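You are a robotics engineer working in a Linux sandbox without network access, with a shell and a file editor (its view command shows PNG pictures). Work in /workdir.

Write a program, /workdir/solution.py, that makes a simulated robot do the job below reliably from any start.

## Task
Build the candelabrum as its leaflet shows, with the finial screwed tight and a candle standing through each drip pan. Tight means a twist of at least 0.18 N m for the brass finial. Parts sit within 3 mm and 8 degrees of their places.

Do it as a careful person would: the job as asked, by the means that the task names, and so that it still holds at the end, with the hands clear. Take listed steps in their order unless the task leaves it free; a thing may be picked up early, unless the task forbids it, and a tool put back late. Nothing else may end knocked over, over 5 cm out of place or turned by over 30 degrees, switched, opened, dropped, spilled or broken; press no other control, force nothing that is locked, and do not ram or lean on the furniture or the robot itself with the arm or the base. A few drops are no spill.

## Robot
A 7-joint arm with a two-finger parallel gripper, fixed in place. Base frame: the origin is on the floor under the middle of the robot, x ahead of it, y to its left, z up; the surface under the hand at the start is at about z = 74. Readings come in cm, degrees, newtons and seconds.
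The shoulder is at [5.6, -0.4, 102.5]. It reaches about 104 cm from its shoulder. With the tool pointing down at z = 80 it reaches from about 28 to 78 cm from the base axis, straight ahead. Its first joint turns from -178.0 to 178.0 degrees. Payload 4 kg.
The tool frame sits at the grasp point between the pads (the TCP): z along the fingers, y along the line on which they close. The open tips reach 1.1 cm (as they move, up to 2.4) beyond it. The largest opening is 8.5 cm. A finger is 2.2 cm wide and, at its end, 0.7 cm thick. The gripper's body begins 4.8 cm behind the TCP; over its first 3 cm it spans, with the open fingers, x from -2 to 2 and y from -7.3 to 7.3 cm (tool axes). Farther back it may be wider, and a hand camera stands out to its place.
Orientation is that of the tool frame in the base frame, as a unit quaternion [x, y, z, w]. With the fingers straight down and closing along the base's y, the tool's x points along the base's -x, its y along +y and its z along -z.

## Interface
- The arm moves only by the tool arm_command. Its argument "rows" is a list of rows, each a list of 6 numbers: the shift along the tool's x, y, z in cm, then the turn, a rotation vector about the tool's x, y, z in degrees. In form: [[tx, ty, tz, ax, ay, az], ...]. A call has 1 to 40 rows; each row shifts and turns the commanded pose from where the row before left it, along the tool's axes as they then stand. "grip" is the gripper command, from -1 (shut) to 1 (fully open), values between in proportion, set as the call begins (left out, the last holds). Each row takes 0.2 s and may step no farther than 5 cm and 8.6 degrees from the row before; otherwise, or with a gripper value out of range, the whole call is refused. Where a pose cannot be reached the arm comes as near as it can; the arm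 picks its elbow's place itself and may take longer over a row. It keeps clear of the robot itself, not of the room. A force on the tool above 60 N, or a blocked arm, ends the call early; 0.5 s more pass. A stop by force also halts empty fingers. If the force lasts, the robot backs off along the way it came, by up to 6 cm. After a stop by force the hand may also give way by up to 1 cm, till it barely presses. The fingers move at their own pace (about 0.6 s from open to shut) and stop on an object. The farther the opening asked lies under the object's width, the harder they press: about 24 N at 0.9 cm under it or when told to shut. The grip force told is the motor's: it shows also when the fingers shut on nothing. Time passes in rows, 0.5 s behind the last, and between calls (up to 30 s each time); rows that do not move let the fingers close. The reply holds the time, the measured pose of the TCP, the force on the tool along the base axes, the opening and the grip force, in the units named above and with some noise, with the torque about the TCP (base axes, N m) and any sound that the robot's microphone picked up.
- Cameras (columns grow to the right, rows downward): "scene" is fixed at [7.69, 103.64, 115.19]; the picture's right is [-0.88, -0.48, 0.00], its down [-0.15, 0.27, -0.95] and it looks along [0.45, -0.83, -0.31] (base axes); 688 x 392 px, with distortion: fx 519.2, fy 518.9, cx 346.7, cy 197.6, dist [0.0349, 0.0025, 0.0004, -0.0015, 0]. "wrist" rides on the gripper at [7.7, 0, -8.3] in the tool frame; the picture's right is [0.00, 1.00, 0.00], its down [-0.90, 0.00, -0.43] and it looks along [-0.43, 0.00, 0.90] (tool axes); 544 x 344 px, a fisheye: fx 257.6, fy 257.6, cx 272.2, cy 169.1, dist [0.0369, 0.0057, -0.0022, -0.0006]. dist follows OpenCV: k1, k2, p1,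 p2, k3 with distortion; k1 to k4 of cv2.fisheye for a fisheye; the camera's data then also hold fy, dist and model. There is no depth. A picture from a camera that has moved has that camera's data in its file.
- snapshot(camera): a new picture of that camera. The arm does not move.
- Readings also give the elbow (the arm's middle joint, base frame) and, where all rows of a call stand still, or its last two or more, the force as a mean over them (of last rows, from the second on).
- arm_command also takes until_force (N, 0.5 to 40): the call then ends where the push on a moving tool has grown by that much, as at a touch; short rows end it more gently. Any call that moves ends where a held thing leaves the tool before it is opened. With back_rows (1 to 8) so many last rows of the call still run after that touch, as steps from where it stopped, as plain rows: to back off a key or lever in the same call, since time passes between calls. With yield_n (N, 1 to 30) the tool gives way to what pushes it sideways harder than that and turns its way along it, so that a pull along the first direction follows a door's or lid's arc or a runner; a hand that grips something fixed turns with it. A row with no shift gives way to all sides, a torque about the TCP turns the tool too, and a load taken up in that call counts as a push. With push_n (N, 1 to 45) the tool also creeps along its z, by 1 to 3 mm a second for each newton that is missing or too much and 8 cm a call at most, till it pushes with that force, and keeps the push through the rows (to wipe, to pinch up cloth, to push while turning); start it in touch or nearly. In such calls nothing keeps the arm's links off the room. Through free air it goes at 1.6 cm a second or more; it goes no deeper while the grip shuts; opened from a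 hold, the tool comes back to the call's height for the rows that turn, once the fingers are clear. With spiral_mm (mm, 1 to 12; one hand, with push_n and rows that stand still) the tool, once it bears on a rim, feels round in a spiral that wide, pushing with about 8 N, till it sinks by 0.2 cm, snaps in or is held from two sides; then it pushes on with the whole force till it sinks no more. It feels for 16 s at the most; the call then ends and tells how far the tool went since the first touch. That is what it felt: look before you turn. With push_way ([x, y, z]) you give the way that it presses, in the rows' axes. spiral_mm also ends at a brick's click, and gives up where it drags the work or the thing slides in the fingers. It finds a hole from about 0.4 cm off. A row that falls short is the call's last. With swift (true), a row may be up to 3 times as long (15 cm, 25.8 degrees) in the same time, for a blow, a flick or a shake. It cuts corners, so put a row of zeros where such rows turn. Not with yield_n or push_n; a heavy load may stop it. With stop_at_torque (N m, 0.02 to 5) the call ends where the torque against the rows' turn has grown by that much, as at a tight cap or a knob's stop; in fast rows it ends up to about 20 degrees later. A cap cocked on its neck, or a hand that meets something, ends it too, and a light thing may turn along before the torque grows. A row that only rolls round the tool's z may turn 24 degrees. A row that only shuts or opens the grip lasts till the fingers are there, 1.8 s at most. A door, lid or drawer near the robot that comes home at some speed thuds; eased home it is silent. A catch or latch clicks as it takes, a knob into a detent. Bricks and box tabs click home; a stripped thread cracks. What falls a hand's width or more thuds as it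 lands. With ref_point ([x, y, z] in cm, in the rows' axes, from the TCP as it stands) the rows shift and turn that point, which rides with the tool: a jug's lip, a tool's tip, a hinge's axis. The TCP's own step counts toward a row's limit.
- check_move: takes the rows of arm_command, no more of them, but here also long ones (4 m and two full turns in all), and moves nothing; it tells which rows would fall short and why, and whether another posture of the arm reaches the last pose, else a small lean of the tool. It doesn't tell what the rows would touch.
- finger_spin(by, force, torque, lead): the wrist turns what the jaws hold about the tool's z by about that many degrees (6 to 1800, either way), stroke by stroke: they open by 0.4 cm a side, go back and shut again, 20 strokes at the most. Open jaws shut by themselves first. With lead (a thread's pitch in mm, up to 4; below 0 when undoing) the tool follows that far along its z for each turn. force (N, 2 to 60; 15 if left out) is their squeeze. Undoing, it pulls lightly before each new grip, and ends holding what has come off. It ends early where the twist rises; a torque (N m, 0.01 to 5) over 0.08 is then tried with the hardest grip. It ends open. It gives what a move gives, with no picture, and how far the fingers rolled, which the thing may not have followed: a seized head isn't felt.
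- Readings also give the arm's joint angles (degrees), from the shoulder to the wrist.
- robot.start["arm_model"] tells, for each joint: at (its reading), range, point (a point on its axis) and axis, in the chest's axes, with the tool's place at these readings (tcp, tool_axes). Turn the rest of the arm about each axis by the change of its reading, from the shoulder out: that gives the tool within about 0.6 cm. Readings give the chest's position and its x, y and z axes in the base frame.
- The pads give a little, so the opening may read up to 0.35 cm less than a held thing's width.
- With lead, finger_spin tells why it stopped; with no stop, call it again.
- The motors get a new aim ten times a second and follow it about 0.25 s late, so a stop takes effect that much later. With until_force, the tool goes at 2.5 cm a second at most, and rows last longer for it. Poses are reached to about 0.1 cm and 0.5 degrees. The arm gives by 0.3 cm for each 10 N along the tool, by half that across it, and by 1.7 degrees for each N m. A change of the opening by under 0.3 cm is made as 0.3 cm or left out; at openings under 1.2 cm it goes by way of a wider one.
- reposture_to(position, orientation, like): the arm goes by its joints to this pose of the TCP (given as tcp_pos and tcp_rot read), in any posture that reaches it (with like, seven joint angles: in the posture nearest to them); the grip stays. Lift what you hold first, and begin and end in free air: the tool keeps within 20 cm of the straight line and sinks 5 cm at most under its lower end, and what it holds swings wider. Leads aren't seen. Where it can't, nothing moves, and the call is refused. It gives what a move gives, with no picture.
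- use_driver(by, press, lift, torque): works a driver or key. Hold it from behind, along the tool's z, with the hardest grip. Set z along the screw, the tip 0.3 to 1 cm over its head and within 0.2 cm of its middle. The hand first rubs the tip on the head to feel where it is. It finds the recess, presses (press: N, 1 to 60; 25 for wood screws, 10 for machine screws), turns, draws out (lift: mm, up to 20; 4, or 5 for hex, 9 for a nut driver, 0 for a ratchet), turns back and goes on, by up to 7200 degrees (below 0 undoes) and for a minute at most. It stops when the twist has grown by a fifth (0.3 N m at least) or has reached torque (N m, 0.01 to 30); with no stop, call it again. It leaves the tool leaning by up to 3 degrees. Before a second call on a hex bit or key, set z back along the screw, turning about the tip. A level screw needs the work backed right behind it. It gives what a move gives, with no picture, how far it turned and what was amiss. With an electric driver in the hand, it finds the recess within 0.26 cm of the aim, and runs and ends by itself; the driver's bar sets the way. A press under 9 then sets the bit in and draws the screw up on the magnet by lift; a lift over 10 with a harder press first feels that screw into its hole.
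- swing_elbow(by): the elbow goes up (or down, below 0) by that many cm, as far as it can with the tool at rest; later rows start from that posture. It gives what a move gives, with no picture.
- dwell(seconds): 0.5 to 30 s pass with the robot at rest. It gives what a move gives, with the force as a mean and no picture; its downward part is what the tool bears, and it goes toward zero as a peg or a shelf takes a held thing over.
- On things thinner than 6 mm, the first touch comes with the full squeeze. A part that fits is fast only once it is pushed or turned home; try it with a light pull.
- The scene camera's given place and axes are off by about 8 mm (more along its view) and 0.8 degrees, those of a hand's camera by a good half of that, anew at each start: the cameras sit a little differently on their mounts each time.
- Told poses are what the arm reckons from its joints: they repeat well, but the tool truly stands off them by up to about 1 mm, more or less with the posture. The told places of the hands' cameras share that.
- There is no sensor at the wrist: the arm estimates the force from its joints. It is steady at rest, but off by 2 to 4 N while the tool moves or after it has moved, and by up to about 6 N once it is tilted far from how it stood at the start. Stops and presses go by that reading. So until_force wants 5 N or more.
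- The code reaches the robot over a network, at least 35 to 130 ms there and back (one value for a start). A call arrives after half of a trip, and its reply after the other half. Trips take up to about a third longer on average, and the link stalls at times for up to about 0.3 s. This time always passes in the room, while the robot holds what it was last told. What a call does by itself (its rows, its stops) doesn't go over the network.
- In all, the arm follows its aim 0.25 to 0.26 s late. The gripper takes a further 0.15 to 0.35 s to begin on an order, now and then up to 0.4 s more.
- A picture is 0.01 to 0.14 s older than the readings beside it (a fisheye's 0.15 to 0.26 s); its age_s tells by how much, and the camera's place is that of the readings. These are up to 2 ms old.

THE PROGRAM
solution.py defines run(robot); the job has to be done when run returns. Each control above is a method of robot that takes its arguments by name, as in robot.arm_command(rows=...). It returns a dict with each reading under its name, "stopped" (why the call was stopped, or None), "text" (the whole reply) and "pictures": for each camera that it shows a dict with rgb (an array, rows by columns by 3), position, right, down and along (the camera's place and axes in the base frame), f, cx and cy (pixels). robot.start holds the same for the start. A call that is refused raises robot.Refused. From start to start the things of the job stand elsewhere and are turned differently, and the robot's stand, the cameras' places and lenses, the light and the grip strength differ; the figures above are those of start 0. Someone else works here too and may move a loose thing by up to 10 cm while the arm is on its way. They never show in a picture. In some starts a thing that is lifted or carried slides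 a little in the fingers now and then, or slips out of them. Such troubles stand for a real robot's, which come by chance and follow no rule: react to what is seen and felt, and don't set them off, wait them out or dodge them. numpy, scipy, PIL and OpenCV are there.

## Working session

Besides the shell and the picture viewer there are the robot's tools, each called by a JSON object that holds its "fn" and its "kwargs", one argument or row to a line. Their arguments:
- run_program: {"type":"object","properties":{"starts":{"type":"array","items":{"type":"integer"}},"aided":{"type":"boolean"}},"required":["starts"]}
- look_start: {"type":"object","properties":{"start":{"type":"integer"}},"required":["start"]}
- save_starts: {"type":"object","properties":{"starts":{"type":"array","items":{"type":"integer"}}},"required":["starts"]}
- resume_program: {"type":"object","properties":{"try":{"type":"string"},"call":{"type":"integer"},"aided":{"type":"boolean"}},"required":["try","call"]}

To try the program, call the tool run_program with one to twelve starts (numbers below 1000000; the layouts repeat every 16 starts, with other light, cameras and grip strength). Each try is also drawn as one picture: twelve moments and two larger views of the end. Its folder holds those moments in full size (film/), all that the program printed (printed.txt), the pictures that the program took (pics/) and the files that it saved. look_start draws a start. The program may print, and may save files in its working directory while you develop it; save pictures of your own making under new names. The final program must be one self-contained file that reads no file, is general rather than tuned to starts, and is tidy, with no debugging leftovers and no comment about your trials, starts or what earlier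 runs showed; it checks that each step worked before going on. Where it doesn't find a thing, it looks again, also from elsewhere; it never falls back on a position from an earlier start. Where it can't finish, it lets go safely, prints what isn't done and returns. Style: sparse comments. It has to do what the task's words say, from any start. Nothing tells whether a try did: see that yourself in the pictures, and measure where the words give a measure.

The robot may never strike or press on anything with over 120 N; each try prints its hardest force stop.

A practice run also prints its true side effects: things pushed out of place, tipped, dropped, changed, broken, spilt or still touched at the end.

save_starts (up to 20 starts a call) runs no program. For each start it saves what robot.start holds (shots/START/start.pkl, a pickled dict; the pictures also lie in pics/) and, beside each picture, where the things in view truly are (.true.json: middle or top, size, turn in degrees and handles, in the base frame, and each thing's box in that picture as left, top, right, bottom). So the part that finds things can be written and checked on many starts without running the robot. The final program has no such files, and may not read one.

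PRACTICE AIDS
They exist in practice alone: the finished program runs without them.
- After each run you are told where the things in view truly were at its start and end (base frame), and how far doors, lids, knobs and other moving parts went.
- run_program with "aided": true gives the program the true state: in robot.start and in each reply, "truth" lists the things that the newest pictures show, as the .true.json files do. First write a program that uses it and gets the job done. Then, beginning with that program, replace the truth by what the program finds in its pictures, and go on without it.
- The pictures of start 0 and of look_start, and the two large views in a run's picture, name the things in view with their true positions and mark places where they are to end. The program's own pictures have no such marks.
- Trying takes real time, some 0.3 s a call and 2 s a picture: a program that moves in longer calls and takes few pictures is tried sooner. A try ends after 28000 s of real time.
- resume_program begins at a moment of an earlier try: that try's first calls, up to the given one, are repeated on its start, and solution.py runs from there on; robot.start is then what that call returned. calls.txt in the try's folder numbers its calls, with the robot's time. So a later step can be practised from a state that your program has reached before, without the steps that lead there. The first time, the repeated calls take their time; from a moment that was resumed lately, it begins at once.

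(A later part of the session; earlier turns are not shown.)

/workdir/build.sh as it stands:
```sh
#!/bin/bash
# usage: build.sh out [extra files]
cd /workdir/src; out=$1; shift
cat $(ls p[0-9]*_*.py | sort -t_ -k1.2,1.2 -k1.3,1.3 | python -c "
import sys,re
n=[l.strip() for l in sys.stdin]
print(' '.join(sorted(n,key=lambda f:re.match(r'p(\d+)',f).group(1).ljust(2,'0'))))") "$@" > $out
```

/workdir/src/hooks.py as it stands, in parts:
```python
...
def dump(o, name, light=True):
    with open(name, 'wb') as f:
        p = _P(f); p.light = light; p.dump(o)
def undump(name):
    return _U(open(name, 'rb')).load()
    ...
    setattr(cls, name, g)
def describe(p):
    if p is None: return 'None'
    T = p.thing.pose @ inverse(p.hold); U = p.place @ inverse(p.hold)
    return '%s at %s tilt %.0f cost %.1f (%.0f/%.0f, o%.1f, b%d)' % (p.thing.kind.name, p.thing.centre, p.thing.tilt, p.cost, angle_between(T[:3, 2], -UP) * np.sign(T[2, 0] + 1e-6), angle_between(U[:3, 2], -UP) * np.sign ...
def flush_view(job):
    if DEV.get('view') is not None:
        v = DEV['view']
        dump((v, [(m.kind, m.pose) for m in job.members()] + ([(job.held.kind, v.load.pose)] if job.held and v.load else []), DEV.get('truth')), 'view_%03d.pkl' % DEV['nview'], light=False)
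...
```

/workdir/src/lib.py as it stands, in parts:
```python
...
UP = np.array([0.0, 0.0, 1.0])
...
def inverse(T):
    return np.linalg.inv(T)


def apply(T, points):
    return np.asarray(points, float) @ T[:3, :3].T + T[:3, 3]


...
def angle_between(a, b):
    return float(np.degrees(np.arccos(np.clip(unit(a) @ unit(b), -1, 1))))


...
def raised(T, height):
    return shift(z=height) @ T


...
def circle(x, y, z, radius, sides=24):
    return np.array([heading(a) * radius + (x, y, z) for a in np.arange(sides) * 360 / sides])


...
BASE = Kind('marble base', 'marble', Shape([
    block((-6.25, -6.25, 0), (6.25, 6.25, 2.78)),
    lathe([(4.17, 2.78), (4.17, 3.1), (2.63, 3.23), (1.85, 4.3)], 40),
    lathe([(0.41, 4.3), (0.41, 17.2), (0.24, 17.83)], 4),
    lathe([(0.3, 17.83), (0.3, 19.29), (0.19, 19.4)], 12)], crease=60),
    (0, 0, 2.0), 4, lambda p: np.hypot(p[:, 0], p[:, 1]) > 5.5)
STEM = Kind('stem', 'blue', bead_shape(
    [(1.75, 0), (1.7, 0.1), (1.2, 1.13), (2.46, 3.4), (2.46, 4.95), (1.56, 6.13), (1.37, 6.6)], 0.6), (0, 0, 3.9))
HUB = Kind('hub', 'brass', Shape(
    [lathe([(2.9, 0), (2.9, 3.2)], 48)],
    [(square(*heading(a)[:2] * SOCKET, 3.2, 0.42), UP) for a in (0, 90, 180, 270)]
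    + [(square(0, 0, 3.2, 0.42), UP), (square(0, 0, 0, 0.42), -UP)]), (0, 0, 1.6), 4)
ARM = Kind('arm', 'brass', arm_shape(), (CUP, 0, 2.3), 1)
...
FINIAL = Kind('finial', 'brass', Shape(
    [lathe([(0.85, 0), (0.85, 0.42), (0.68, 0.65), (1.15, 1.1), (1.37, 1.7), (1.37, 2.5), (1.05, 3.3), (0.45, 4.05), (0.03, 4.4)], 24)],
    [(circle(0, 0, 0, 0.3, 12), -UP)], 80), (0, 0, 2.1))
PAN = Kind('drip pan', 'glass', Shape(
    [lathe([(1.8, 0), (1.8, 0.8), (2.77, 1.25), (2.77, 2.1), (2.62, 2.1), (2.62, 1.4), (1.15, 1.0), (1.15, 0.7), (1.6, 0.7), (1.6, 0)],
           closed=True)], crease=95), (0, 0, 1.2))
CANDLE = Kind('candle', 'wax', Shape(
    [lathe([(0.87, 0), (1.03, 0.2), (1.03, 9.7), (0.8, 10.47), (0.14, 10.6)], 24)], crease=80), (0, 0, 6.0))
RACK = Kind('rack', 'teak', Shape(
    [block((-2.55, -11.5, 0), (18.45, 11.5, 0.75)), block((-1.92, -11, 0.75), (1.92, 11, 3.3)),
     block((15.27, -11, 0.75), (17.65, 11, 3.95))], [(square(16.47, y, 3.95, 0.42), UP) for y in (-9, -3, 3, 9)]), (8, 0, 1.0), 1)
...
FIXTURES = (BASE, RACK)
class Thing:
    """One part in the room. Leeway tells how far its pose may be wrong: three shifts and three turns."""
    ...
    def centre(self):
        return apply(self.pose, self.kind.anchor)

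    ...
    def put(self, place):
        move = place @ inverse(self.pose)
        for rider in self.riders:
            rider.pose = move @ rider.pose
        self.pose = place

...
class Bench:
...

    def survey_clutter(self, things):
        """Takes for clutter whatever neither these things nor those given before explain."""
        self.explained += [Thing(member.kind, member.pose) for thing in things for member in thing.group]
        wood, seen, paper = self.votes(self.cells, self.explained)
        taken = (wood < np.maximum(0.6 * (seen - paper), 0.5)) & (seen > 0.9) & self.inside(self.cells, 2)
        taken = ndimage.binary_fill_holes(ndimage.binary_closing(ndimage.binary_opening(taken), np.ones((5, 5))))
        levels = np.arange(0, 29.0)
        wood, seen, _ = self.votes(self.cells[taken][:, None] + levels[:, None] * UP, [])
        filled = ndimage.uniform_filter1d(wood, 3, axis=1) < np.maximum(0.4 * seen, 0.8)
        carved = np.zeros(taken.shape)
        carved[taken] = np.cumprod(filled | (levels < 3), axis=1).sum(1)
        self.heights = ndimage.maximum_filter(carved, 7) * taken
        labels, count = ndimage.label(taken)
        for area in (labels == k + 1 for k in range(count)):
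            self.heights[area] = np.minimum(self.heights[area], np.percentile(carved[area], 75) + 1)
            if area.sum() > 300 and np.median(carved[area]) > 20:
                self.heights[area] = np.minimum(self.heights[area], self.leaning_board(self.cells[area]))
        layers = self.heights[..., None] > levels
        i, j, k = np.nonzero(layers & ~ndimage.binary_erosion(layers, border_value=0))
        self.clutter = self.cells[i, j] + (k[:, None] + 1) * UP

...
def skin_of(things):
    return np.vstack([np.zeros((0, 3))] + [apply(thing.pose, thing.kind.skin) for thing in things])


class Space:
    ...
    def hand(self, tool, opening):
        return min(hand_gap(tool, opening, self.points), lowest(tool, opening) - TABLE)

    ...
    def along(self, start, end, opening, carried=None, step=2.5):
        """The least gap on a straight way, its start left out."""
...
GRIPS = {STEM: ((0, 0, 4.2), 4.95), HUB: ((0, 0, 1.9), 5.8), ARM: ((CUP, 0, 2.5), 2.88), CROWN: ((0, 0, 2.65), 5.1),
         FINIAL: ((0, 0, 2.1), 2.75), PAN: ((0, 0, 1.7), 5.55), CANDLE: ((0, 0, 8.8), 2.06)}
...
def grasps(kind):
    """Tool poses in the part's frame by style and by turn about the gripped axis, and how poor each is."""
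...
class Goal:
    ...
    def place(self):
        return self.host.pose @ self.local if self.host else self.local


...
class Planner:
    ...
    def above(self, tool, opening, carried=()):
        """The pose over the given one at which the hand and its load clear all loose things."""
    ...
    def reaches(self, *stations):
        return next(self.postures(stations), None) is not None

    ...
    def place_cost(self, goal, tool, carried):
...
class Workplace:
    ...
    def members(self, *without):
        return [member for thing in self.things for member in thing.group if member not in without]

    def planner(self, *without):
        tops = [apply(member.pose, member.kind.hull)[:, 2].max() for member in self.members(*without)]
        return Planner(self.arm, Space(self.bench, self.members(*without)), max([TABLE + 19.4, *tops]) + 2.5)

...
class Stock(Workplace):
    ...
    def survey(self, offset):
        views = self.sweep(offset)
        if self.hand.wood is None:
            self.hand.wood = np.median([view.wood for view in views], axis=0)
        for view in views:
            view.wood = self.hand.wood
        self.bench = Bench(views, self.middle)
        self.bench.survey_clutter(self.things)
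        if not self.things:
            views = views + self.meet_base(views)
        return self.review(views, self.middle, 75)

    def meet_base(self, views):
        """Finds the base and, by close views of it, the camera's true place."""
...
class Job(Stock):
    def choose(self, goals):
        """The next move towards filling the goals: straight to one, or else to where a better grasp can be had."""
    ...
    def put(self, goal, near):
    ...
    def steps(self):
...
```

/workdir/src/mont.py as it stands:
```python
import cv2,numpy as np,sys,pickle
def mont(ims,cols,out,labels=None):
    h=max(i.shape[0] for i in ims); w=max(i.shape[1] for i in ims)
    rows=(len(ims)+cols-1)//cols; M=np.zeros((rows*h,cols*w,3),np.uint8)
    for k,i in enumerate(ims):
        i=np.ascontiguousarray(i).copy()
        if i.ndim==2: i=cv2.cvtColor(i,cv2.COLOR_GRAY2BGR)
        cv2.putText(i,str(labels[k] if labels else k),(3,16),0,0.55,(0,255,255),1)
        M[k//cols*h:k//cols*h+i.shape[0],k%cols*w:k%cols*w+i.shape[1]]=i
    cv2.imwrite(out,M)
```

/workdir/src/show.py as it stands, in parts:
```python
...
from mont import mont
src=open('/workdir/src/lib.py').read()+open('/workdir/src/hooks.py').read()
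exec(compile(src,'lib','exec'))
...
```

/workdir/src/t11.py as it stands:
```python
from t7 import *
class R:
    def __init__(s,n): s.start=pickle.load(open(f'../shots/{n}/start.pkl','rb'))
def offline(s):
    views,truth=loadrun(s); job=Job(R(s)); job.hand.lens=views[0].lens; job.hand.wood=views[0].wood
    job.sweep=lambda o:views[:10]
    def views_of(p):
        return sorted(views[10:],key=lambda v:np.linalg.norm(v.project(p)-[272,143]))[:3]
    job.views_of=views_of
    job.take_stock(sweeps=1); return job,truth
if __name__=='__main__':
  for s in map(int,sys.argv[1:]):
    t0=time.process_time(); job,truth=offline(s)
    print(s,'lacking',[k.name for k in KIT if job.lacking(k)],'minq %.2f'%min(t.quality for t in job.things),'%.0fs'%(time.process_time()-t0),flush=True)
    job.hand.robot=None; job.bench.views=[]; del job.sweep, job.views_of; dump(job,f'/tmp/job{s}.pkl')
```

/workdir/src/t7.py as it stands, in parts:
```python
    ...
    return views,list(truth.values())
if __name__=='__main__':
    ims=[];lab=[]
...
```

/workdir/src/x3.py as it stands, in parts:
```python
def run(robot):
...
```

```bash
cd /workdir/src; ls /tmp/job*.pkl | wc -l; head -12 t7.py; cat dev.py | head -40
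python - <<'E'
import re
s=open('hooks.py').read()
a=s.index('def describe(p):'); b=s.index('def flush_view')
s=s[:a]+'''def lean_of(T): return angle_between(T[:3, 2], -UP) * np.sign(T[2, 0] + 1e-6)
def describe(p):
    if p is None: return 'None'
    T = p.thing.pose @ inverse(p.hold)
    return '%s at %s tilt %.0f cost %.1f (pick lean %.0f roll %.0f, o%.1f, b%d) -> %s' % (p.thing.kind.name, p.thing.centre, p.thing.tilt, p.cost, lean_of(T), np.degrees(np.arcsin(T[2, 1])), p.opening - GRIPS[p.thing.kind][1], p.back, 'GOAL' if p.goal.host else 'park %s tilt %.0f' % (p.goal.place[:3, 3], angle_between(p.goal.place[:3, 2], UP)))
'''+s[b:]
open('hooks.py','w').write(s)
E
cat > t12.py <<'E'
import sys,time
exec(compile(open('/workdir/src/lib.py').read()+open('/workdir/src/hooks.py').read(),'lib','exec'))
def simulate(s, only=None):
    job=undump(f'/tmp/job{s}.pkl'); out=[]
    for goals in job.steps():
        n=0
        while not all(g.part for g in goals):
            t0=time.process_time(); todo=[g for g in goals if not g.part]
            try: p=job.choose(todo)
            except Trouble as e:
                print(s,'TROUBLE',e,'%.0fs'%(time.process_time()-t0),flush=True)
                for g in todo:
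                    g.part=Thing(g.kind,g.place); job.base.riders.append(g.part)
                job.things=[t for t in job.things if t.kind is not goals[0].kind]
                break
            dt=time.process_time()-t0
            if p.cost>6 or not p.goal.host or dt>6: print(s,describe(p),'%.0fs'%dt,flush=True)
            if p.goal.host:
                job.things.remove(p.thing); p.goal.part=Thing(p.goal.kind,p.goal.place); job.base.riders.append(p.goal.part)
            else:
                p.thing.put(p.goal.place); n+=1
                if n>6: print('LOOP'); return
if __name__=='__main__':
    for s in map(int,sys.argv[1:]): simulate(s)
E
../build.sh lib.py; (timeout 550 python t12.py 0 1 2 3 > /tmp/o1.txt 2>&1 & timeout 550 python t12.py 4 5 6 7 > /tmp/o2.txt 2>&1; wait); cat /tmp/o1.txt /tmp/o2.txt
```

```text
16
from show import *
import glob
def rundir(s): return ('008' if s<8 else '009')+f'_start{s}'
def loadrun(s):
    run=rundir(s); n=len(glob.glob(f'/workdir/runs/{run}/view_*.pkl'))
    data=[getview(run,k) for k in range(1,n+1)]
    views=[d[0] for d in data]; lens=views[0].lens; lens.error=np.eye(4)
    w=np.median([v.wood for v in views[:10]],0)
    for v in views: v.lens=lens; v.wood=w
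    truth={}
    for d in data:
        for t in d[2]: truth[(t['name'],tuple(t['centre']))]=t
import sys,pickle,time; sys.path.insert(0,'/workdir/src')
from lib import *
from mont import mont
np.set_printoptions(precision=2,suppress=True,linewidth=160)
def overlay(view,things,scale=3,crop=None,others=()):
    im=cv2.resize(view.rgb[:,:,::-1],None,fx=scale,fy=scale,interpolation=cv2.INTER_CUBIC); im=np.uint8(255*(im/255.)**.8)
    allp=[]; things=[m for t in things for m in t.group]
    for t in things:
        e=Edges(t,view,[o for o in [*things,*others] if o is not t],2); r=e.residuals(); allp.append(e.pixels)
        for p,w,x in zip(e.pixels,e.weight,r):
            cv2.circle(im,tuple(np.int32(((p+.5)*scale-.5)*16)),int(7*scale),(0,255,0) if abs(x)<.8 and w>0 else (0,0,255),-1,cv2.LINE_AA,4)
    if crop:
        p=allp[0]
        if len(p)==0: return np.zeros((crop,crop,3),np.uint8)
        c=(p.min(0)+p.max(0))/2*scale; r=int((p.max(0)-p.min(0)).max()*scale/2)+12
        im=cv2.resize(cv2.getRectSubPix(im,(2*r,2*r),tuple(map(float,c))),(crop,crop),interpolation=cv2.INTER_AREA)
    return im
0 stem at [ 63.06 -18.83  77.88] tilt 0 cost 1.5 (pick lean 50 roll -0, o1.6, b5) -> park [ 56.39 -18.18  76.45] tilt 90 35s
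0 stem at [ 58.34 -14.8   76.45] tilt 90 cost 1.7 (pick lean -40 roll 0, o1.6, b5) -> park [ 56.39 -18.18  76.45] tilt 90 22s
0 stem at [ 58.34 -14.8   76.45] tilt 90 cost 1.7 (pick lean -40 roll 0, o1.6, b5) -> park [ 56.39 -18.18  76.45] tilt 90 23s
0 stem at [ 58.34 -14.8   76.45] tilt 90 cost 1.7 (pick lean -40 roll 0, o1.6, b5) -> park [ 56.39 -18.18  76.45] tilt 90 18s
0 stem at [ 58.34 -14.8   76.45] tilt 90 cost 1.7 (pick lean -40 roll 0, o1.6, b5) -> park [ 56.39 -18.18  76.45] tilt 90 22s
0 stem at [ 58.34 -14.8   76.45] tilt 90 cost 1.7 (pick lean -40 roll 0, o1.6, b5) -> park [ 56.39 -18.18  76.45] tilt 90 18s
0 stem at [ 58.34 -14.8   76.45] tilt 90 cost 1.7 (pick lean -40 roll 0, o1.6, b5) -> park [ 56.39 -18.18  76.45] tilt 90 19s
LOOP
1 stem at [69.45 -8.49 77.87] tilt 0 cost 1.7 (pick lean 50 roll -0, o1.6, b5) -> park [ 38.11 -11.48  76.45] tilt 90 27s
1 stem at [ 42.01 -11.48  76.45] tilt 90 cost 1.7 (pick lean -40 roll 0, o1.6, b5) -> park [ 38.11 -11.48  76.45] tilt 90 14s
1 stem at [ 42.01 -11.48  76.45] tilt 90 cost 1.7 (pick lean -40 roll 0, o1.6, b5) -> park [ 38.11 -11.48  76.45] tilt 90 15s
1 stem at [ 42.01 -11.48  76.45] tilt 90 cost 1.7 (pick lean -40 roll 0, o1.6, b5) -> park [ 38.11 -11.48  76.45] tilt 90 14s
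1 stem at [ 42.01 -11.48  76.45] tilt 90 cost 1.7 (pick lean -40 roll 0, o1.6, b5) -> park [ 38.11 -11.48  76.45] tilt 90 13s
1 stem at [ 42.01 -11.48  76.45] tilt 90 cost 1.7 (pick lean -40 roll 0, o1.6, b5) -> park [ 38.11 -11.48  76.45] tilt 90 12s
1 stem at [ 42.01 -11.48  76.45] tilt 90 cost 1.7 (pick lean -40 roll 0, o1.6, b5) -> park [ 38.11 -11.48  76.45] tilt 90 12s
LOOP
2 stem at [51.07  5.68 77.86] tilt 0 cost 1.6 (pick lean 50 roll -0, o1.6, b5) -> park [ 37.09 -47.    76.45] tilt 90 34s
2 stem at [ 33.71 -48.95  76.45] tilt 90 cost 1.7 (pick lean -40 roll 0, o1.6, b5) -> park [ 37.09 -47.    76.45] tilt 90 14s
2 stem at [ 33.71 -48.95  76.45] tilt 90 cost 1.7 (pick lean -40 roll 0, o1.6, b5) -> park [ 37.09 -47.    76.45] tilt 90 14s
2 stem at [ 33.71 -48.95  76.45] tilt 90 cost 1.7 (pick lean -40 roll 0, o1.6, b5) -> park [ 37.09 -47.    76.45] tilt 90 14s
2 stem at [ 33.71 -48.95  76.45] tilt 90 cost 1.7 (pick lean -40 roll 0, o1.6, b5) -> park [ 37.09 -47.    76.45] tilt 90 14s
2 stem at [ 33.71 -48.95  76.45] tilt 90 cost 1.7 (pick lean -40 roll 0, o1.6, b5) -> park [ 37.09 -47.    76.45] tilt 90 14s
2 stem at [ 33.71 -48.95  76.45] tilt 90 cost 1.7 (pick lean -40 roll 0, o1.6, b5) -> park [ 37.09 -47.    76.45] tilt 90 14s
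LOOP
3 stem at [49.97 23.09 77.88] tilt 0 cost 1.6 (pick lean 50 roll -0, o1.6, b5) -> park [32.26 26.76 76.45] tilt 90 23s
3 stem at [36.16 26.76 76.45] tilt 90 cost 1.6 (pick lean -40 roll 0, o1.6, b5) -> park [32.26 26.76 76.45] tilt 90 13s
3 stem at [36.16 26.76 76.45] tilt 90 cost 1.6 (pick lean -40 roll 0, o1.6, b5) -> park [32.26 26.76 76.45] tilt 90 13s
3 stem at [36.16 26.76 76.45] tilt 90 cost 1.6 (pick lean -40 roll 0, o1.6, b5) -> park [32.26 26.76 76.45] tilt 90 13s
3 stem at [36.16 26.76 76.45] tilt 90 cost 1.6 (pick lean -40 roll 0, o1.6, b5) -> park [32.26 26.76 76.45] tilt 90 13s
3 stem at [36.16 26.76 76.45] tilt 90 cost 1.6 (pick lean -40 roll 0, o1.6, b5) -> park [32.26 26.76 76.45] tilt 90 13s
3 stem at [36.16 26.76 76.45] tilt 90 cost 1.6 (pick lean -40 roll 0, o1.6, b5) -> park [32.26 26.76 76.45] tilt 90 13s
LOOP
4 stem at [ 64.7  -12.87  77.9 ] tilt 0 cost 1.5 (pick lean 50 roll 0, o1.6, b5) -> park [ 64.85 -15.86  76.45] tilt 90 25s
4 stem at [ 64.85 -11.96  76.45] tilt 90 cost 1.8 (pick lean -40 roll 0, o1.6, b5) -> park [ 64.85 -15.86  76.45] tilt 90 17s
4 stem at [ 64.85 -11.96  76.45] tilt 90 cost 1.8 (pick lean -40 roll 0, o1.6, b5) -> park [ 64.85 -15.86  76.45] tilt 90 15s
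4 stem at [ 64.85 -11.96  76.45] tilt 90 cost 1.8 (pick lean -40 roll 0, o1.6, b5) -> park [ 64.85 -15.86  76.45] tilt 90 17s
4 stem at [ 64.85 -11.96  76.45] tilt 90 cost 1.8 (pick lean -40 roll 0, o1.6, b5) -> park [ 64.85 -15.86  76.45] tilt 90 25s
4 stem at [ 64.85 -11.96  76.45] tilt 90 cost 1.8 (pick lean -40 roll 0, o1.6, b5) -> park [ 64.85 -15.86  76.45] tilt 90 18s
4 stem at [ 64.85 -11.96  76.45] tilt 90 cost 1.8 (pick lean -40 roll 0, o1.6, b5) -> park [ 64.85 -15.86  76.45] tilt 90 20s
LOOP
5 stem at [ 34.78 -35.71  77.88] tilt 0 cost 1.5 (pick lean 50 roll 0, o1.6, b5) -> park [ 39.63 -37.59  76.45] tilt 90 28s
5 stem at [ 37.68 -40.97  76.45] tilt 90 cost 1.7 (pick lean -40 roll 0, o1.6, b5) -> park [ 39.63 -37.59  76.45] tilt 90 21s
5 stem at [ 37.68 -40.97  76.45] tilt 90 cost 1.7 (pick lean -40 roll 0, o1.6, b5) -> park [ 39.63 -37.59  76.45] tilt 90 17s
5 stem at [ 37.68 -40.97  76.45] tilt 90 cost 1.7 (pick lean -40 roll 0, o1.6, b5) -> park [ 39.63 -37.59  76.45] tilt 90 17s
5 stem at [ 37.68 -40.97  76.45] tilt 90 cost 1.7 (pick lean -40 roll 0, o1.6, b5) -> park [ 39.63 -37.59  76.45] tilt 90 16s
5 stem at [ 37.68 -40.97  76.45] tilt 90 cost 1.7 (pick lean -40 roll 0, o1.6, b5) -> park [ 39.63 -37.59  76.45] tilt 90 16s
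5 stem at [ 37.68 -40.97  76.45] tilt 90 cost 1.7 (pick lean -40 roll 0, o1.6, b5) -> park [ 39.63 -37.59  76.45] tilt 90 16s
LOOP
6 stem at [ -1.48 -36.91  77.88] tilt 0 cost 2.0 (pick lean 50 roll 0, o1.6, b5) -> park [-35.5  -31.99  76.45] tilt 90 32s
6 stem at [-38.88 -30.04  76.45] tilt 90 cost 2.2 (pick lean -20 roll 0, o1.6, b5) -> park [-43.66 -30.34  76.45] tilt 90 14s
6 stem at [-39.76 -30.34  76.45] tilt 90 cost 2.1 (pick lean -20 roll 0, o1.6, b5) -> park [-43.66 -30.34  76.45] tilt 90 14s
6 stem at [-39.76 -30.34  76.45] tilt 90 cost 2.1 (pick lean -20 roll 0, o1.6, b5) -> park [-43.66 -30.34  76.45] tilt 90 14s
6 stem at [-39.76 -30.34  76.45] tilt 90 cost 2.1 (pick lean -20 roll 0, o1.6, b5) -> park [-43.66 -30.34  76.45] tilt 90 14s
6 stem at [-39.76 -30.34  76.45] tilt 90 cost 2.1 (pick lean -20 roll 0, o1.6, b5) -> park [-43.66 -30.34  76.45] tilt 90 14s
6 stem at [-39.76 -30.34  76.45] tilt 90 cost 2.1 (pick lean -20 roll 0, o1.6, b5) -> park [-43.66 -30.34  76.45] tilt 90 14s
LOOP
7 stem at [56.79 27.9  77.86] tilt 0 cost 1.6 (pick lean 50 roll -0, o1.6, b5) -> park [44.39 19.02 76.45] tilt 90 21s
7 stem at [46.34 15.65 76.45] tilt 90 cost 1.7 (pick lean -40 roll 0, o1.6, b5) -> park [44.39 19.02 76.45] tilt 90 14s
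7 stem at [46.34 15.65 76.45] tilt 90 cost 1.7 (pick lean -40 roll 0, o1.6, b5) -> park [44.39 19.02 76.45] tilt 90 14s
7 stem at [46.34 15.65 76.45] tilt 90 cost 1.7 (pick lean -40 roll 0, o1.6, b5) -> park [44.39 19.02 76.45] tilt 90 14s
7 stem at [46.34 15.65 76.45] tilt 90 cost 1.7 (pick lean -40 roll 0, o1.6, b5) -> park [44.39 19.02 76.45] tilt 90 14s
7 stem at [46.34 15.65 76.45] tilt 90 cost 1.7 (pick lean -40 roll 0, o1.6, b5) -> park [44.39 19.02 76.45] tilt 90 14s
7 stem at [46.34 15.65 76.45] tilt 90 cost 1.7 (pick lean -40 roll 0, o1.6, b5) -> park [44.39 19.02 76.45] tilt 90 14s
LOOP
```

```bash
cd /workdir/src; cat > t13.py <<'E'
import sys,time
exec(compile(open('/workdir/src/lib.py').read()+open('/workdir/src/hooks.py').read(),'lib','exec'))
job=undump('/tmp/job0.pkl'); goal=next(job.steps())[0]
thing=[t for t in job.things if t.kind is STEM][0]; pl=job.planner(thing)
holds,poor=grasps(STEM); puts=goal.place@holds
putting=pl.putting(goal,puts); print(np.isfinite(putting).sum())
for st in range(len(holds)):
    if np.isfinite(putting[st]).any():
        b=np.argmin(putting[st]); tool=puts[st,b]; w=4.95
        entry=raised(tool,goal.slide+1); carried=apply(inverse(holds[st,b]),STEM.hull); high=pl.above(entry,w,[carried])
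        print(st,'%.0f'%lean_of(tool),'%.1f'%putting[st,b],pl.space.hand(tool,w),pl.space.along(tool,entry,w),pl.reaches(high,entry,tool),pl.place_cost(goal,tool,carried))
E
python t13.py
```

```text
564
22 -70 0.2 0.0 0.0 True inf
23 -70 0.2 0.0 0.0 True inf
24 -60 0.1 0.0 0.0 True inf
25 -60 0.1 0.0 0.0 True inf
26 -50 0.1 0.0 0.0 True inf
27 -50 0.1 0.0 0.0 True inf
28 -40 0.1 0.0 0.0 True inf
29 -40 0.1 0.0 0.0 True inf
30 -30 0.0 0.0 0.0 True inf
31 -30 0.0 0.0 0.0 True inf
32 -20 0.0 0.0 0.0 True inf
33 -20 0.0 0.0 0.0 True inf
34 -10 0.0 0.0 0.0 True inf
35 -10 0.0 0.0 0.0 True inf
36 0 0.0 0.0 0.0 True inf
37 0 0.0 0.0 0.0 True inf
38 10 0.0 0.0 0.0 True inf
39 10 0.0 0.0 0.0 True inf
40 20 0.0 0.0 0.0 True inf
41 20 0.0 0.0 0.0 True inf
42 30 0.0 0.0 0.0 True inf
43 30 0.0 0.0 0.0 True inf
44 40 0.1 0.0 0.0 True inf
45 40 0.1 0.0 0.0 True inf
46 50 0.1 0.0 0.0 True inf
47 50 0.1 0.0 0.0 True inf
48 60 0.1 0.0 0.0 True inf
49 60 0.1 0.0 0.0 True inf
50 70 0.2 0.0 0.0 True inf
51 70 0.2 0.0 0.0 True inf
52 80 0.3 0.0 0.0 False inf
53 80 0.3 0.0 0.0 False inf
54 90 0.4 0.0 0.0 True inf
55 90 0.4 0.0 0.0 False inf
```

```bash
cd /workdir/src; python - <<'E'
s=open('p7_stock.py').read() if 'def survey' in open('p7_stock.py').read() else None
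print(s is not None)
s=s.replace("""            views = views + self.meet_base(views)
""","""            views = views + self.meet_base(views)
            self.bench.survey_clutter(self.things)
""")
open('p7_stock.py','w').write(s)
E
../build.sh lib.py; (python t11.py 0 1 2 3 4 5 6 7 > /tmp/o1.txt 2>&1 & python t11.py 8 9 10 11 12 13 14 15 > /tmp/o2.txt 2>&1; wait); cat /tmp/o1.txt /tmp/o2.txt
```

```text
True
0 lacking [] minq 0.64 12s
1 lacking [] minq 0.61 13s
2 lacking [] minq 0.56 12s
3 lacking [] minq 0.62 13s
4 lacking [] minq 0.56 13s
5 lacking [] minq 0.58 13s
6 lacking [] minq 0.59 13s
7 lacking [] minq 0.61 13s
8 lacking ['arm'] minq 0.60 17s
9 lacking [] minq 0.46 13s
10 lacking [] minq 0.65 12s
11 lacking [] minq 0.63 13s
12 lacking [] minq 0.63 13s
13 lacking [] minq 0.59 12s
14 lacking [] minq 0.58 14s
15 lacking [] minq 0.61 13s
```

```bash
cd /workdir/src; (timeout 400 python t12.py 0 1 2 3 > /tmp/o1.txt 2>&1 & timeout 400 python t12.py 4 5 6 7 > /tmp/o2.txt 2>&1; wait); cat /tmp/o1.txt /tmp/o2.txt | cut -c1-170 | head -70
```

```text
0 arm at [67.69 60.71 77.69] tilt 12 cost 6.0 (pick lean 40 roll 6, o1.6, b5) -> GOAL 0s
0 finial at [69.19 25.52 75.34] tilt 90 cost 4.0 (pick lean -30 roll 0, o1.6, b5) -> park [ 58.04 -13.32  74.  ] tilt 0 1s
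0 drip pan at [ 73.09 -16.04  75.17] tilt 0 cost 1.2 (pick lean 0 roll -0, o1.6, b5) -> GOAL 10s
0 drip pan at [51.6   0.04 75.19] tilt 0 cost 1.2 (pick lean -0 roll 0, o1.6, b5) -> GOAL 12s
0 drip pan at [42.73 10.09 75.2 ] tilt 0 cost 2.4 (pick lean 30 roll -0, o1.6, b5) -> GOAL 7s
0 candle at [57.01 42.83 81.2 ] tilt 0 cost 0.5 (pick lean 0 roll 0, o1.6, b5) -> GOAL 9s
1 TROUBLE there is no way to grasp the arm 16s
1 finial at [51.4   0.4  75.41] tilt 89 cost 5.6 (pick lean -19 roll -0, o1.6, b5) -> park [ 41.41 -11.48  74.  ] tilt 0 1s
1 drip pan at [ 31.38 -28.01  75.19] tilt 0 cost 1.1 (pick lean 0 roll 0, o1.6, b5) -> GOAL 11s
1 drip pan at [ 49.27 -25.48  75.19] tilt 0 cost 1.2 (pick lean 0 roll -0, o1.6, b5) -> GOAL 7s
1 candle at [71.78 30.24 81.2 ] tilt 1 cost 0.5 (pick lean 11 roll -1, o1.6, b5) -> GOAL 9s
1 candle at [59.76 30.61 81.21] tilt 0 cost 0.6 (pick lean 0 roll 0, o1.6, b5) -> GOAL 6s
2 arm at [44.84 31.89 78.63] tilt 5 cost 0.5 (pick lean -5 roll 5, o1.6, b5) -> GOAL 6s
2 finial at [ 53.5  -11.36  75.31] tilt 87 cost 3.8 (pick lean -47 roll 0, o1.6, b5) -> park [ 50.23 -24.65  74.  ] tilt 0 1s
2 drip pan at [ 32.08 -23.87  75.2 ] tilt 0 cost 1.2 (pick lean -0 roll 0, o1.6, b5) -> GOAL 10s
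2 drip pan at [40.91  5.08 75.2 ] tilt 0 cost 1.2 (pick lean -0 roll -0, o1.6, b5) -> GOAL 7s
2 candle at [42.23 26.36 81.21] tilt 0 cost 0.6 (pick lean -0 roll -0, o1.6, b5) -> GOAL 9s
3 arm at [37.23 49.55 78.72] tilt 4 cost 0.4 (pick lean 4 roll 4, o1.6, b5) -> GOAL 6s
3 TROUBLE there is no way to grasp the arm 3s
3 finial at [64.33 -9.92 75.35] tilt 89 cost 3.6 (pick lean 1 roll -0, o1.6, b5) -> park [67.46 -4.34 75.36] tilt 90 7s
3 finial at [65.64 -3.29 75.36] tilt 90 cost 3.6 (pick lean 60 roll -0, o1.6, b5) -> park [65.56 -3.24 74.  ] tilt 0 1s
3 drip pan at [41.64  2.96 75.2 ] tilt 0 cost 1.2 (pick lean -0 roll -0, o1.6, b5) -> GOAL 7s
3 candle at [36.08 43.58 81.19] tilt 0 cost 0.6 (pick lean -0 roll -0, o1.6, b5) -> GOAL 7s
4 TROUBLE there is no way to grasp the arm 62s
4 finial at [53.95 11.49 75.26] tilt 90 cost 4.8 (pick lean -0 roll -0, o1.6, b5) -> park [ 64.85 -14.76  75.36] tilt 90 8s
4 finial at [ 64.85 -12.66  75.36] tilt 90 cost 3.6 (pick lean -40 roll 0, o1.6, b5) -> park [ 64.85 -12.56  74.  ] tilt 0 1s
4 drip pan at [ 63.98 -28.41  75.19] tilt 0 cost 1.1 (pick lean -0 roll 0, o1.6, b5) -> GOAL 10s
4 candle at [51.31 32.47 81.21] tilt 0 cost 0.5 (pick lean 0 roll 0, o1.6, b5) -> GOAL 21s
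4 candle at [57.16 33.65 81.19] tilt 0 cost 0.6 (pick lean 0 roll -0, o1.6, b5) -> GOAL 16s
4 candle at [45.42 31.28 81.23] tilt 0 cost 1.1 (pick lean 0 roll 0, o1.6, b5) -> GOAL 11s
5 arm at [71.7   2.52 78.77] tilt 4 cost 0.6 (pick lean -4 roll 4, o1.6, b5) -> GOAL 8s
5 TROUBLE there is no way to grasp the arm 10s
5 TROUBLE there is no way to grasp the finial 1s
5 drip pan at [ 57.86 -38.81  75.18] tilt 0 cost 1.2 (pick lean 0 roll -0, o1.6, b5) -> GOAL 12s
5 drip pan at [ 53.75 -60.69  75.18] tilt 0 cost 1.5 (pick lean 20 roll -0, o1.6, b5) -> GOAL 7s
5 candle at [49.89 -5.25 81.19] tilt 1 cost 0.6 (pick lean 10 roll -0, o1.6, b5) -> GOAL 9s
6 hub at [ 15.18 -38.33  75.58] tilt 0 cost 2.7 (pick lean 30 roll 0, o1.6, b5) -> GOAL 6s
6 TROUBLE there is no way to grasp the finial 5s
6 drip pan at [-16.14 -64.92  75.19] tilt 0 cost 1.2 (pick lean 0 roll -0, o1.6, b5) -> GOAL 9s
6 candle at [ 43.97 -55.17  81.21] tilt 1 cost 0.6 (pick lean 11 roll -0, o1.6, b5) -> GOAL 8s
7 finial at [64.66 22.29 75.3 ] tilt 87 cost 3.7 (pick lean 3 roll -0, o1.6, b5) -> park [56.94 18.07 75.36] tilt 90 6s
7 finial at [57.99 16.25 75.36] tilt 90 cost 3.5 (pick lean -40 roll 0, o1.6, b5) -> park [58.04 16.17 74.  ] tilt 0 1s
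7 drip pan at [69.24 32.17 75.17] tilt 0 cost 1.3 (pick lean 10 roll 0, o1.6, b5) -> GOAL 10s
7 TROUBLE there is no way to grasp the drip pan 57s
```

```bash
cd /workdir/src; cat >> t12.py <<'E'
E
python - <<'E'
s=open('/workdir/src/t12.py').read()
s=s.replace("""                print(s,'TROUBLE',e,""","""                dump((job,todo),f'/tmp/stuck{s}_{goals[0].kind.name[:3]}.pkl')
                print(s,'TROUBLE',[(t.centre,round(t.tilt)) for t in job.things if t.kind is goals[0].kind],e,""").replace("or dt>6","or dt>15")
open('/workdir/src/t12.py','w').write(s)
E
(timeout 570 python t12.py 8 9 10 11 1 3 4 > /tmp/o1.txt 2>&1 & timeout 570 python t12.py 12 13 14 15 5 6 7 > /tmp/o2.txt 2>&1; wait); cat /tmp/o1.txt /tmp/o2.txt | cut -c1-190 | grep -v "finial at" | head -70; python -c "import matplotlib; print('mpl')"
```

```text
8 TROUBLE [] the arm was not found 0s
8 candle at [59.02 30.15 81.22] tilt 1 cost 0.7 (pick lean 19 roll -0, o1.6, b5) -> GOAL 18s
9 TROUBLE [(array([65.03, 40.47, 75.42]), 85), (array([63.21, 53.16, 76.18]), 85)] there is no way to grasp the arm 13s
10 TROUBLE [(array([56.17, 27.17, 76.31]), 86)] there is no way to grasp the arm 16s
10 TROUBLE [(array([ 71.23, -16.04,  75.32]), 91)] there is no way to grasp the finial 6s
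1 TROUBLE [(array([60.53, 15.77, 75.47]), 85), (array([84.79, 39.73, 75.5 ]), 86)] there is no way to grasp the arm 15s
3 TROUBLE [(array([78.37, 42.46, 75.48]), 86)] there is no way to grasp the arm 3s
4 TROUBLE [(array([62.02, 17.68, 75.36]), 85)] there is no way to grasp the arm 80s
12 TROUBLE [(array([74.26,  7.05, 75.38]), 85)] there is no way to grasp the arm 7s
13 TROUBLE [(array([59.25, 45.54, 76.2 ]), 81), (array([74.14, 41.69, 77.23]), 40)] there is no way to grasp the arm 24s
13 drip pan at [67.21 -2.68 75.19] tilt 0 cost 1.2 (pick lean 0 roll -0, o1.6, b5) -> GOAL 27s
13 drip pan at [ 56.68 -23.41  75.18] tilt 0 cost 1.2 (pick lean 0 roll -0, o1.6, b5) -> GOAL 17s
15 arm at [78.16 37.85 75.5 ] tilt 83 cost 6.2 (pick lean 17 roll 0, o1.6, b5) -> GOAL 0s
5 TROUBLE [(array([ 54.35, -11.13,  75.5 ]), 84)] there is no way to grasp the arm 9s
5 TROUBLE [(array([ 63.96, -72.23,  75.39]), 90)] there is no way to grasp the finial 1s
6 TROUBLE [(array([ 11.08, -62.57,  75.3 ]), 89)] there is no way to grasp the finial 7sTraceback (most recent call last):
  File "<string>", line 1, in <module>
    import matplotlib; print('mpl')
    ^^^^^^^^^^^^^^^^^
ModuleNotFoundError: No module named 'matplotlib'
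```

```bash
cd /workdir/src; cat > t14.py <<'E'
import sys,time,collections
exec(compile(open('/workdir/src/lib.py').read()+open('/workdir/src/hooks.py').read(),'lib','exec'))
from mont import mont
def topview(job,centre,R=25,px=480,extra=()):
    im=np.full((px,px,3),235,np.uint8); k=px/2/R
    def P(p): return np.c_[px/2-(p[:,1]-centre[1])*k, px/2-(p[:,0]-centre[0])*k]
    def draw(pts,col):
        for p,q in zip(P(pts[np.argsort(pts[:,2])]),np.sort(pts[:,2])):
            f=1-min((q-74)/25,0.8); cv2.circle(im,tuple(np.int32(p)),2,[int(c*f) for c in col],-1)
    draw(job.bench.clutter,(120,120,255))
    cols={ARM:(0,200,255),HUB:(0,200,200),FINIAL:(0,255,0),RACK:(80,120,170),CANDLE:(200,255,255),PAN:(200,200,120),BASE:(200,200,200)}
    for m in sorted(job.members(),key=lambda m:m.kind not in FIXTURES): draw(skin_of([m]),cols.get(m.kind,(255,80,0)))
    for e in extra: draw(e,(255,0,255))
    return im
if __name__=='__main__':
  ims=[];lab=[]
  for n in sys.argv[1:]:
    job,todo=undump(f'/tmp/stuck{n}.pkl')
    for t in job.things:
        if t.kind is todo[0].kind: ims.append(topview(job,t.centre,20,400)); lab.append(n+' r=%.0f'%np.hypot(*t.centre[:2]))
  mont(ims,4,'/workdir/v/a.png',lab)
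E
ls /tmp/stuck*; python t14.py 9_arm 10_arm 1_arm 3_arm 4_arm 12_arm 13_arm 5_arm 5_fin 6_fin 10_fin && echo ok
```

```text
/tmp/stuck10_arm.pkl
/tmp/stuck10_fin.pkl
/tmp/stuck12_arm.pkl
/tmp/stuck13_arm.pkl
/tmp/stuck1_arm.pkl
/tmp/stuck3_arm.pkl
/tmp/stuck4_arm.pkl
/tmp/stuck5_arm.pkl
/tmp/stuck5_fin.pkl
/tmp/stuck6_fin.pkl
/tmp/stuck8_arm.pkl
/tmp/stuck9_arm.pkl
ok
```

View /workdir/v/a.png

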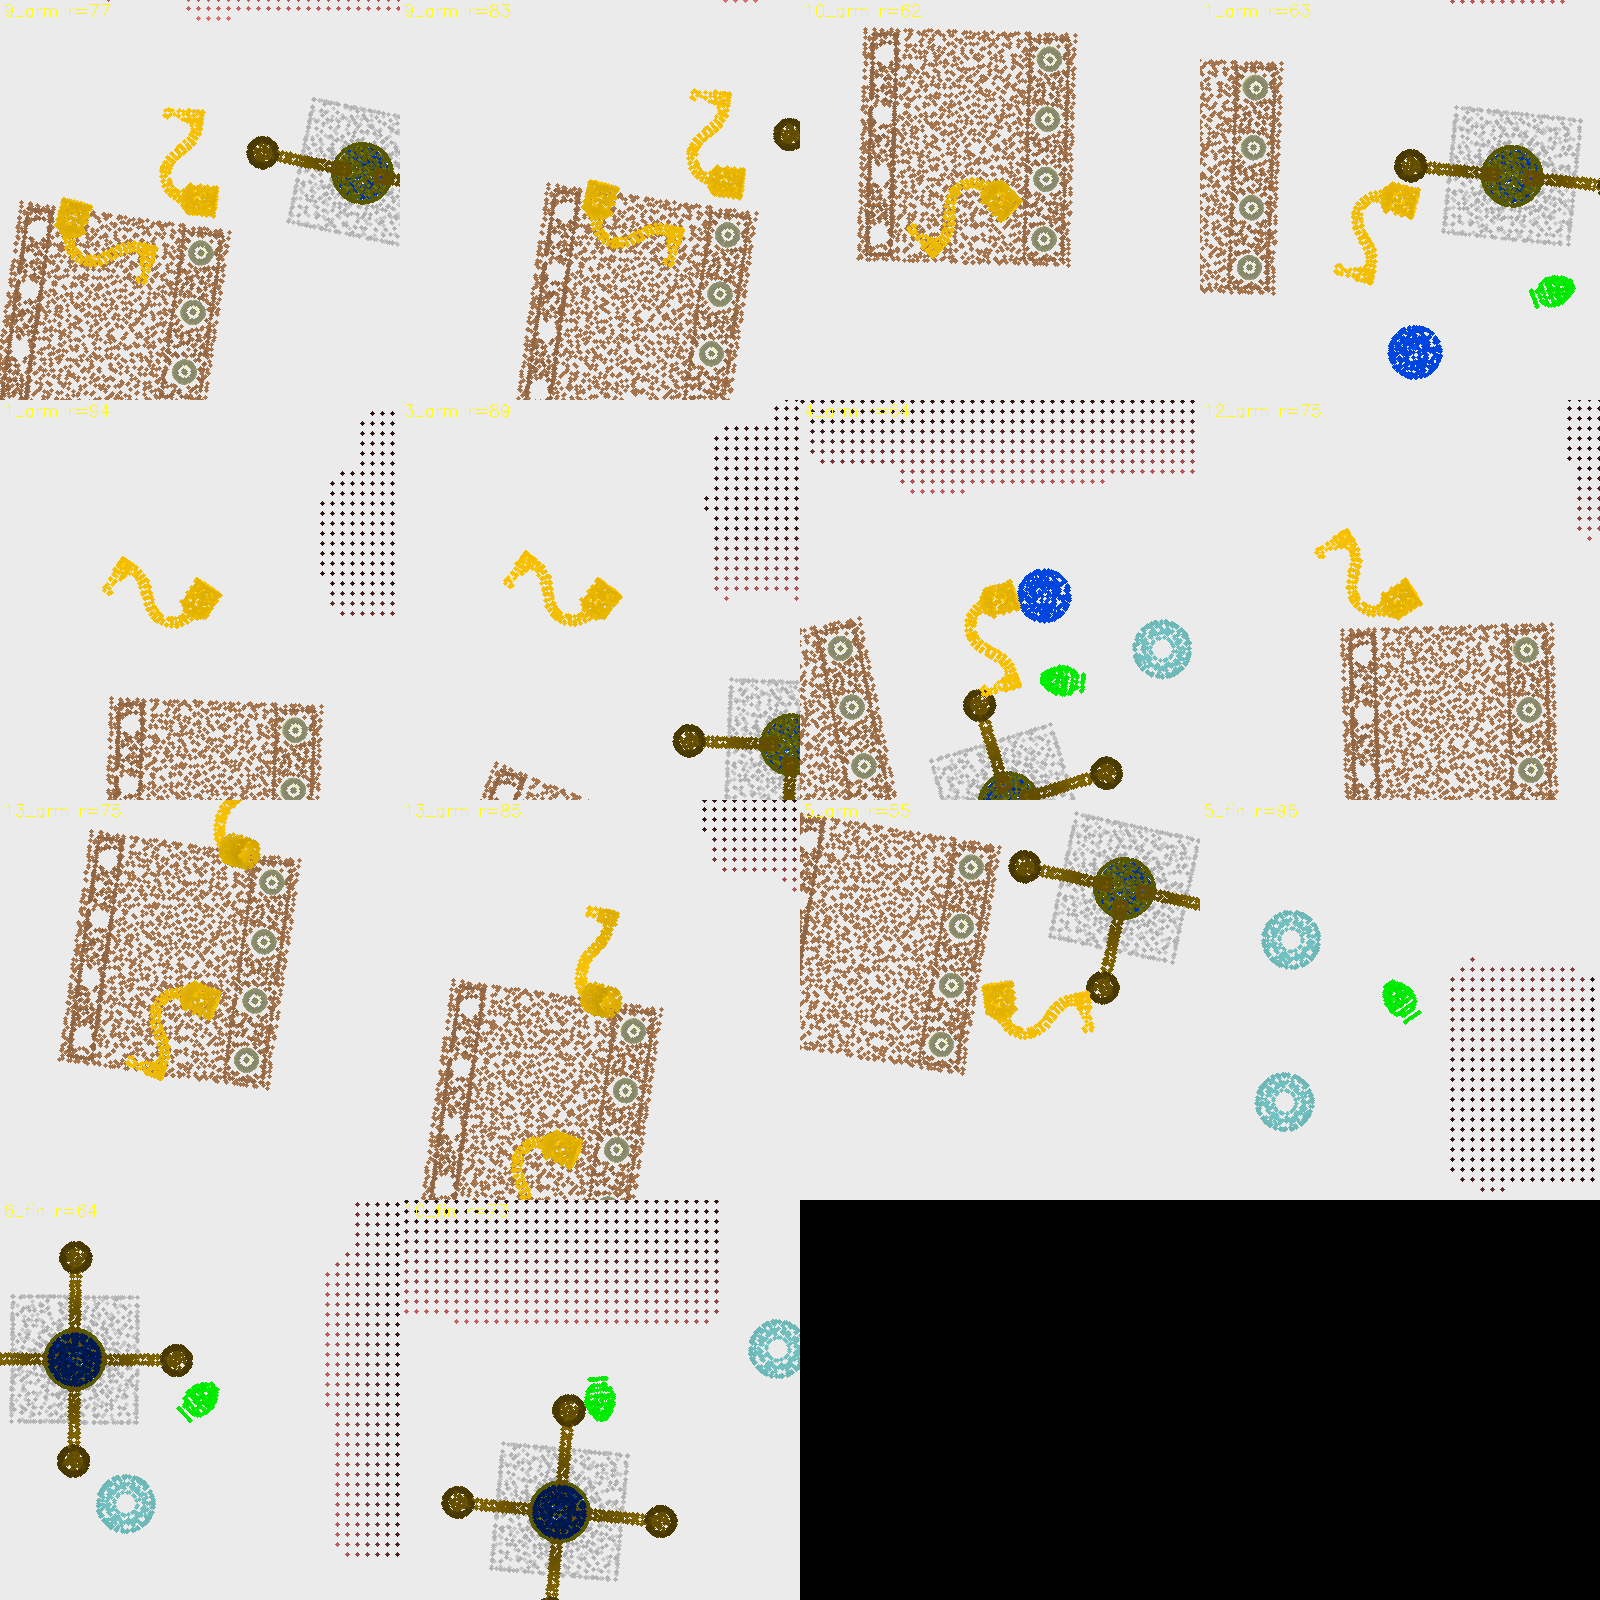

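```bash
cd /workdir/src; cp p4_arm.py p5_plan.py p8_job.py old/ 2>/dev/null; grep -n "keeping clear" p4_arm.py p5_plan.py; grep -n "GRIPS" p*_*.py | wc -l; cat > /tmp/prof.py <<'E'
import sys,time,cProfile,pstats
exec(compile(open('/workdir/src/lib.py').read()+open('/workdir/src/hooks.py').read(),'lib','exec'))
job,todo=undump('/tmp/stuck4_arm.pkl')
print(len(job.planner().space.points))
cProfile.run('''
try: job.choose(todo)
except Trouble: pass''','/tmp/p.out'); pstats.Stats('/tmp/p.out').sort_stats('cumtime').print_stats(18)
E
python /tmp/prof.py | cut -c1-130 | tail -30
```

```text
p5_plan.py:3:# ---------------------------------------------------------------- keeping clear
11
16818
Fri Dec 25 12:40:42 2026    /tmp/p.out

         22705418 function calls (22237970 primitive calls) in 79.933 seconds

   Ordered by: cumulative time
   List reduced from 245 to 18 due to restriction <18>

   ncalls  tottime  percall  cumtime  percall filename:lineno(function)
        1    0.000    0.000   79.933   79.933 {built-in method builtins.exec}
        1    0.000    0.000   79.933   79.933 <string>:1(<module>)
        1    0.000    0.000   79.933   79.933 lib:1618(choose)
      145    0.177    0.001   79.905    0.551 lib:1281(best)
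        1    0.000    0.000   78.610   78.610 lib:1635(detours)
      153    0.002    0.000   78.587    0.514 lib:1648(<genexpr>)
     4590    0.140    0.000   76.780    0.017 lib:1222(pick_cost)
    21420    0.299    0.000   68.251    0.003 lib:1125(along)
995875/528435    0.268    0.000   45.396    0.000 {built-in method builtins.min}
    16660    0.033    0.000   43.416    0.003 lib:1241(<genexpr>)
   109722   31.158    0.000   38.816    0.000 lib:1083(hand_gap)
    82886    0.177    0.000   33.842    0.000 lib:1112(hand)
    40080   17.472    0.000   18.918    0.000 lib:1115(part)
   104306    0.107    0.000   11.778    0.000 lib:1129(<genexpr>)
   104306    3.876    0.000   11.731    0.000 lib:80(rotation_between)
    82886    0.873    0.000   11.671    0.000 lib:88(blend)
```

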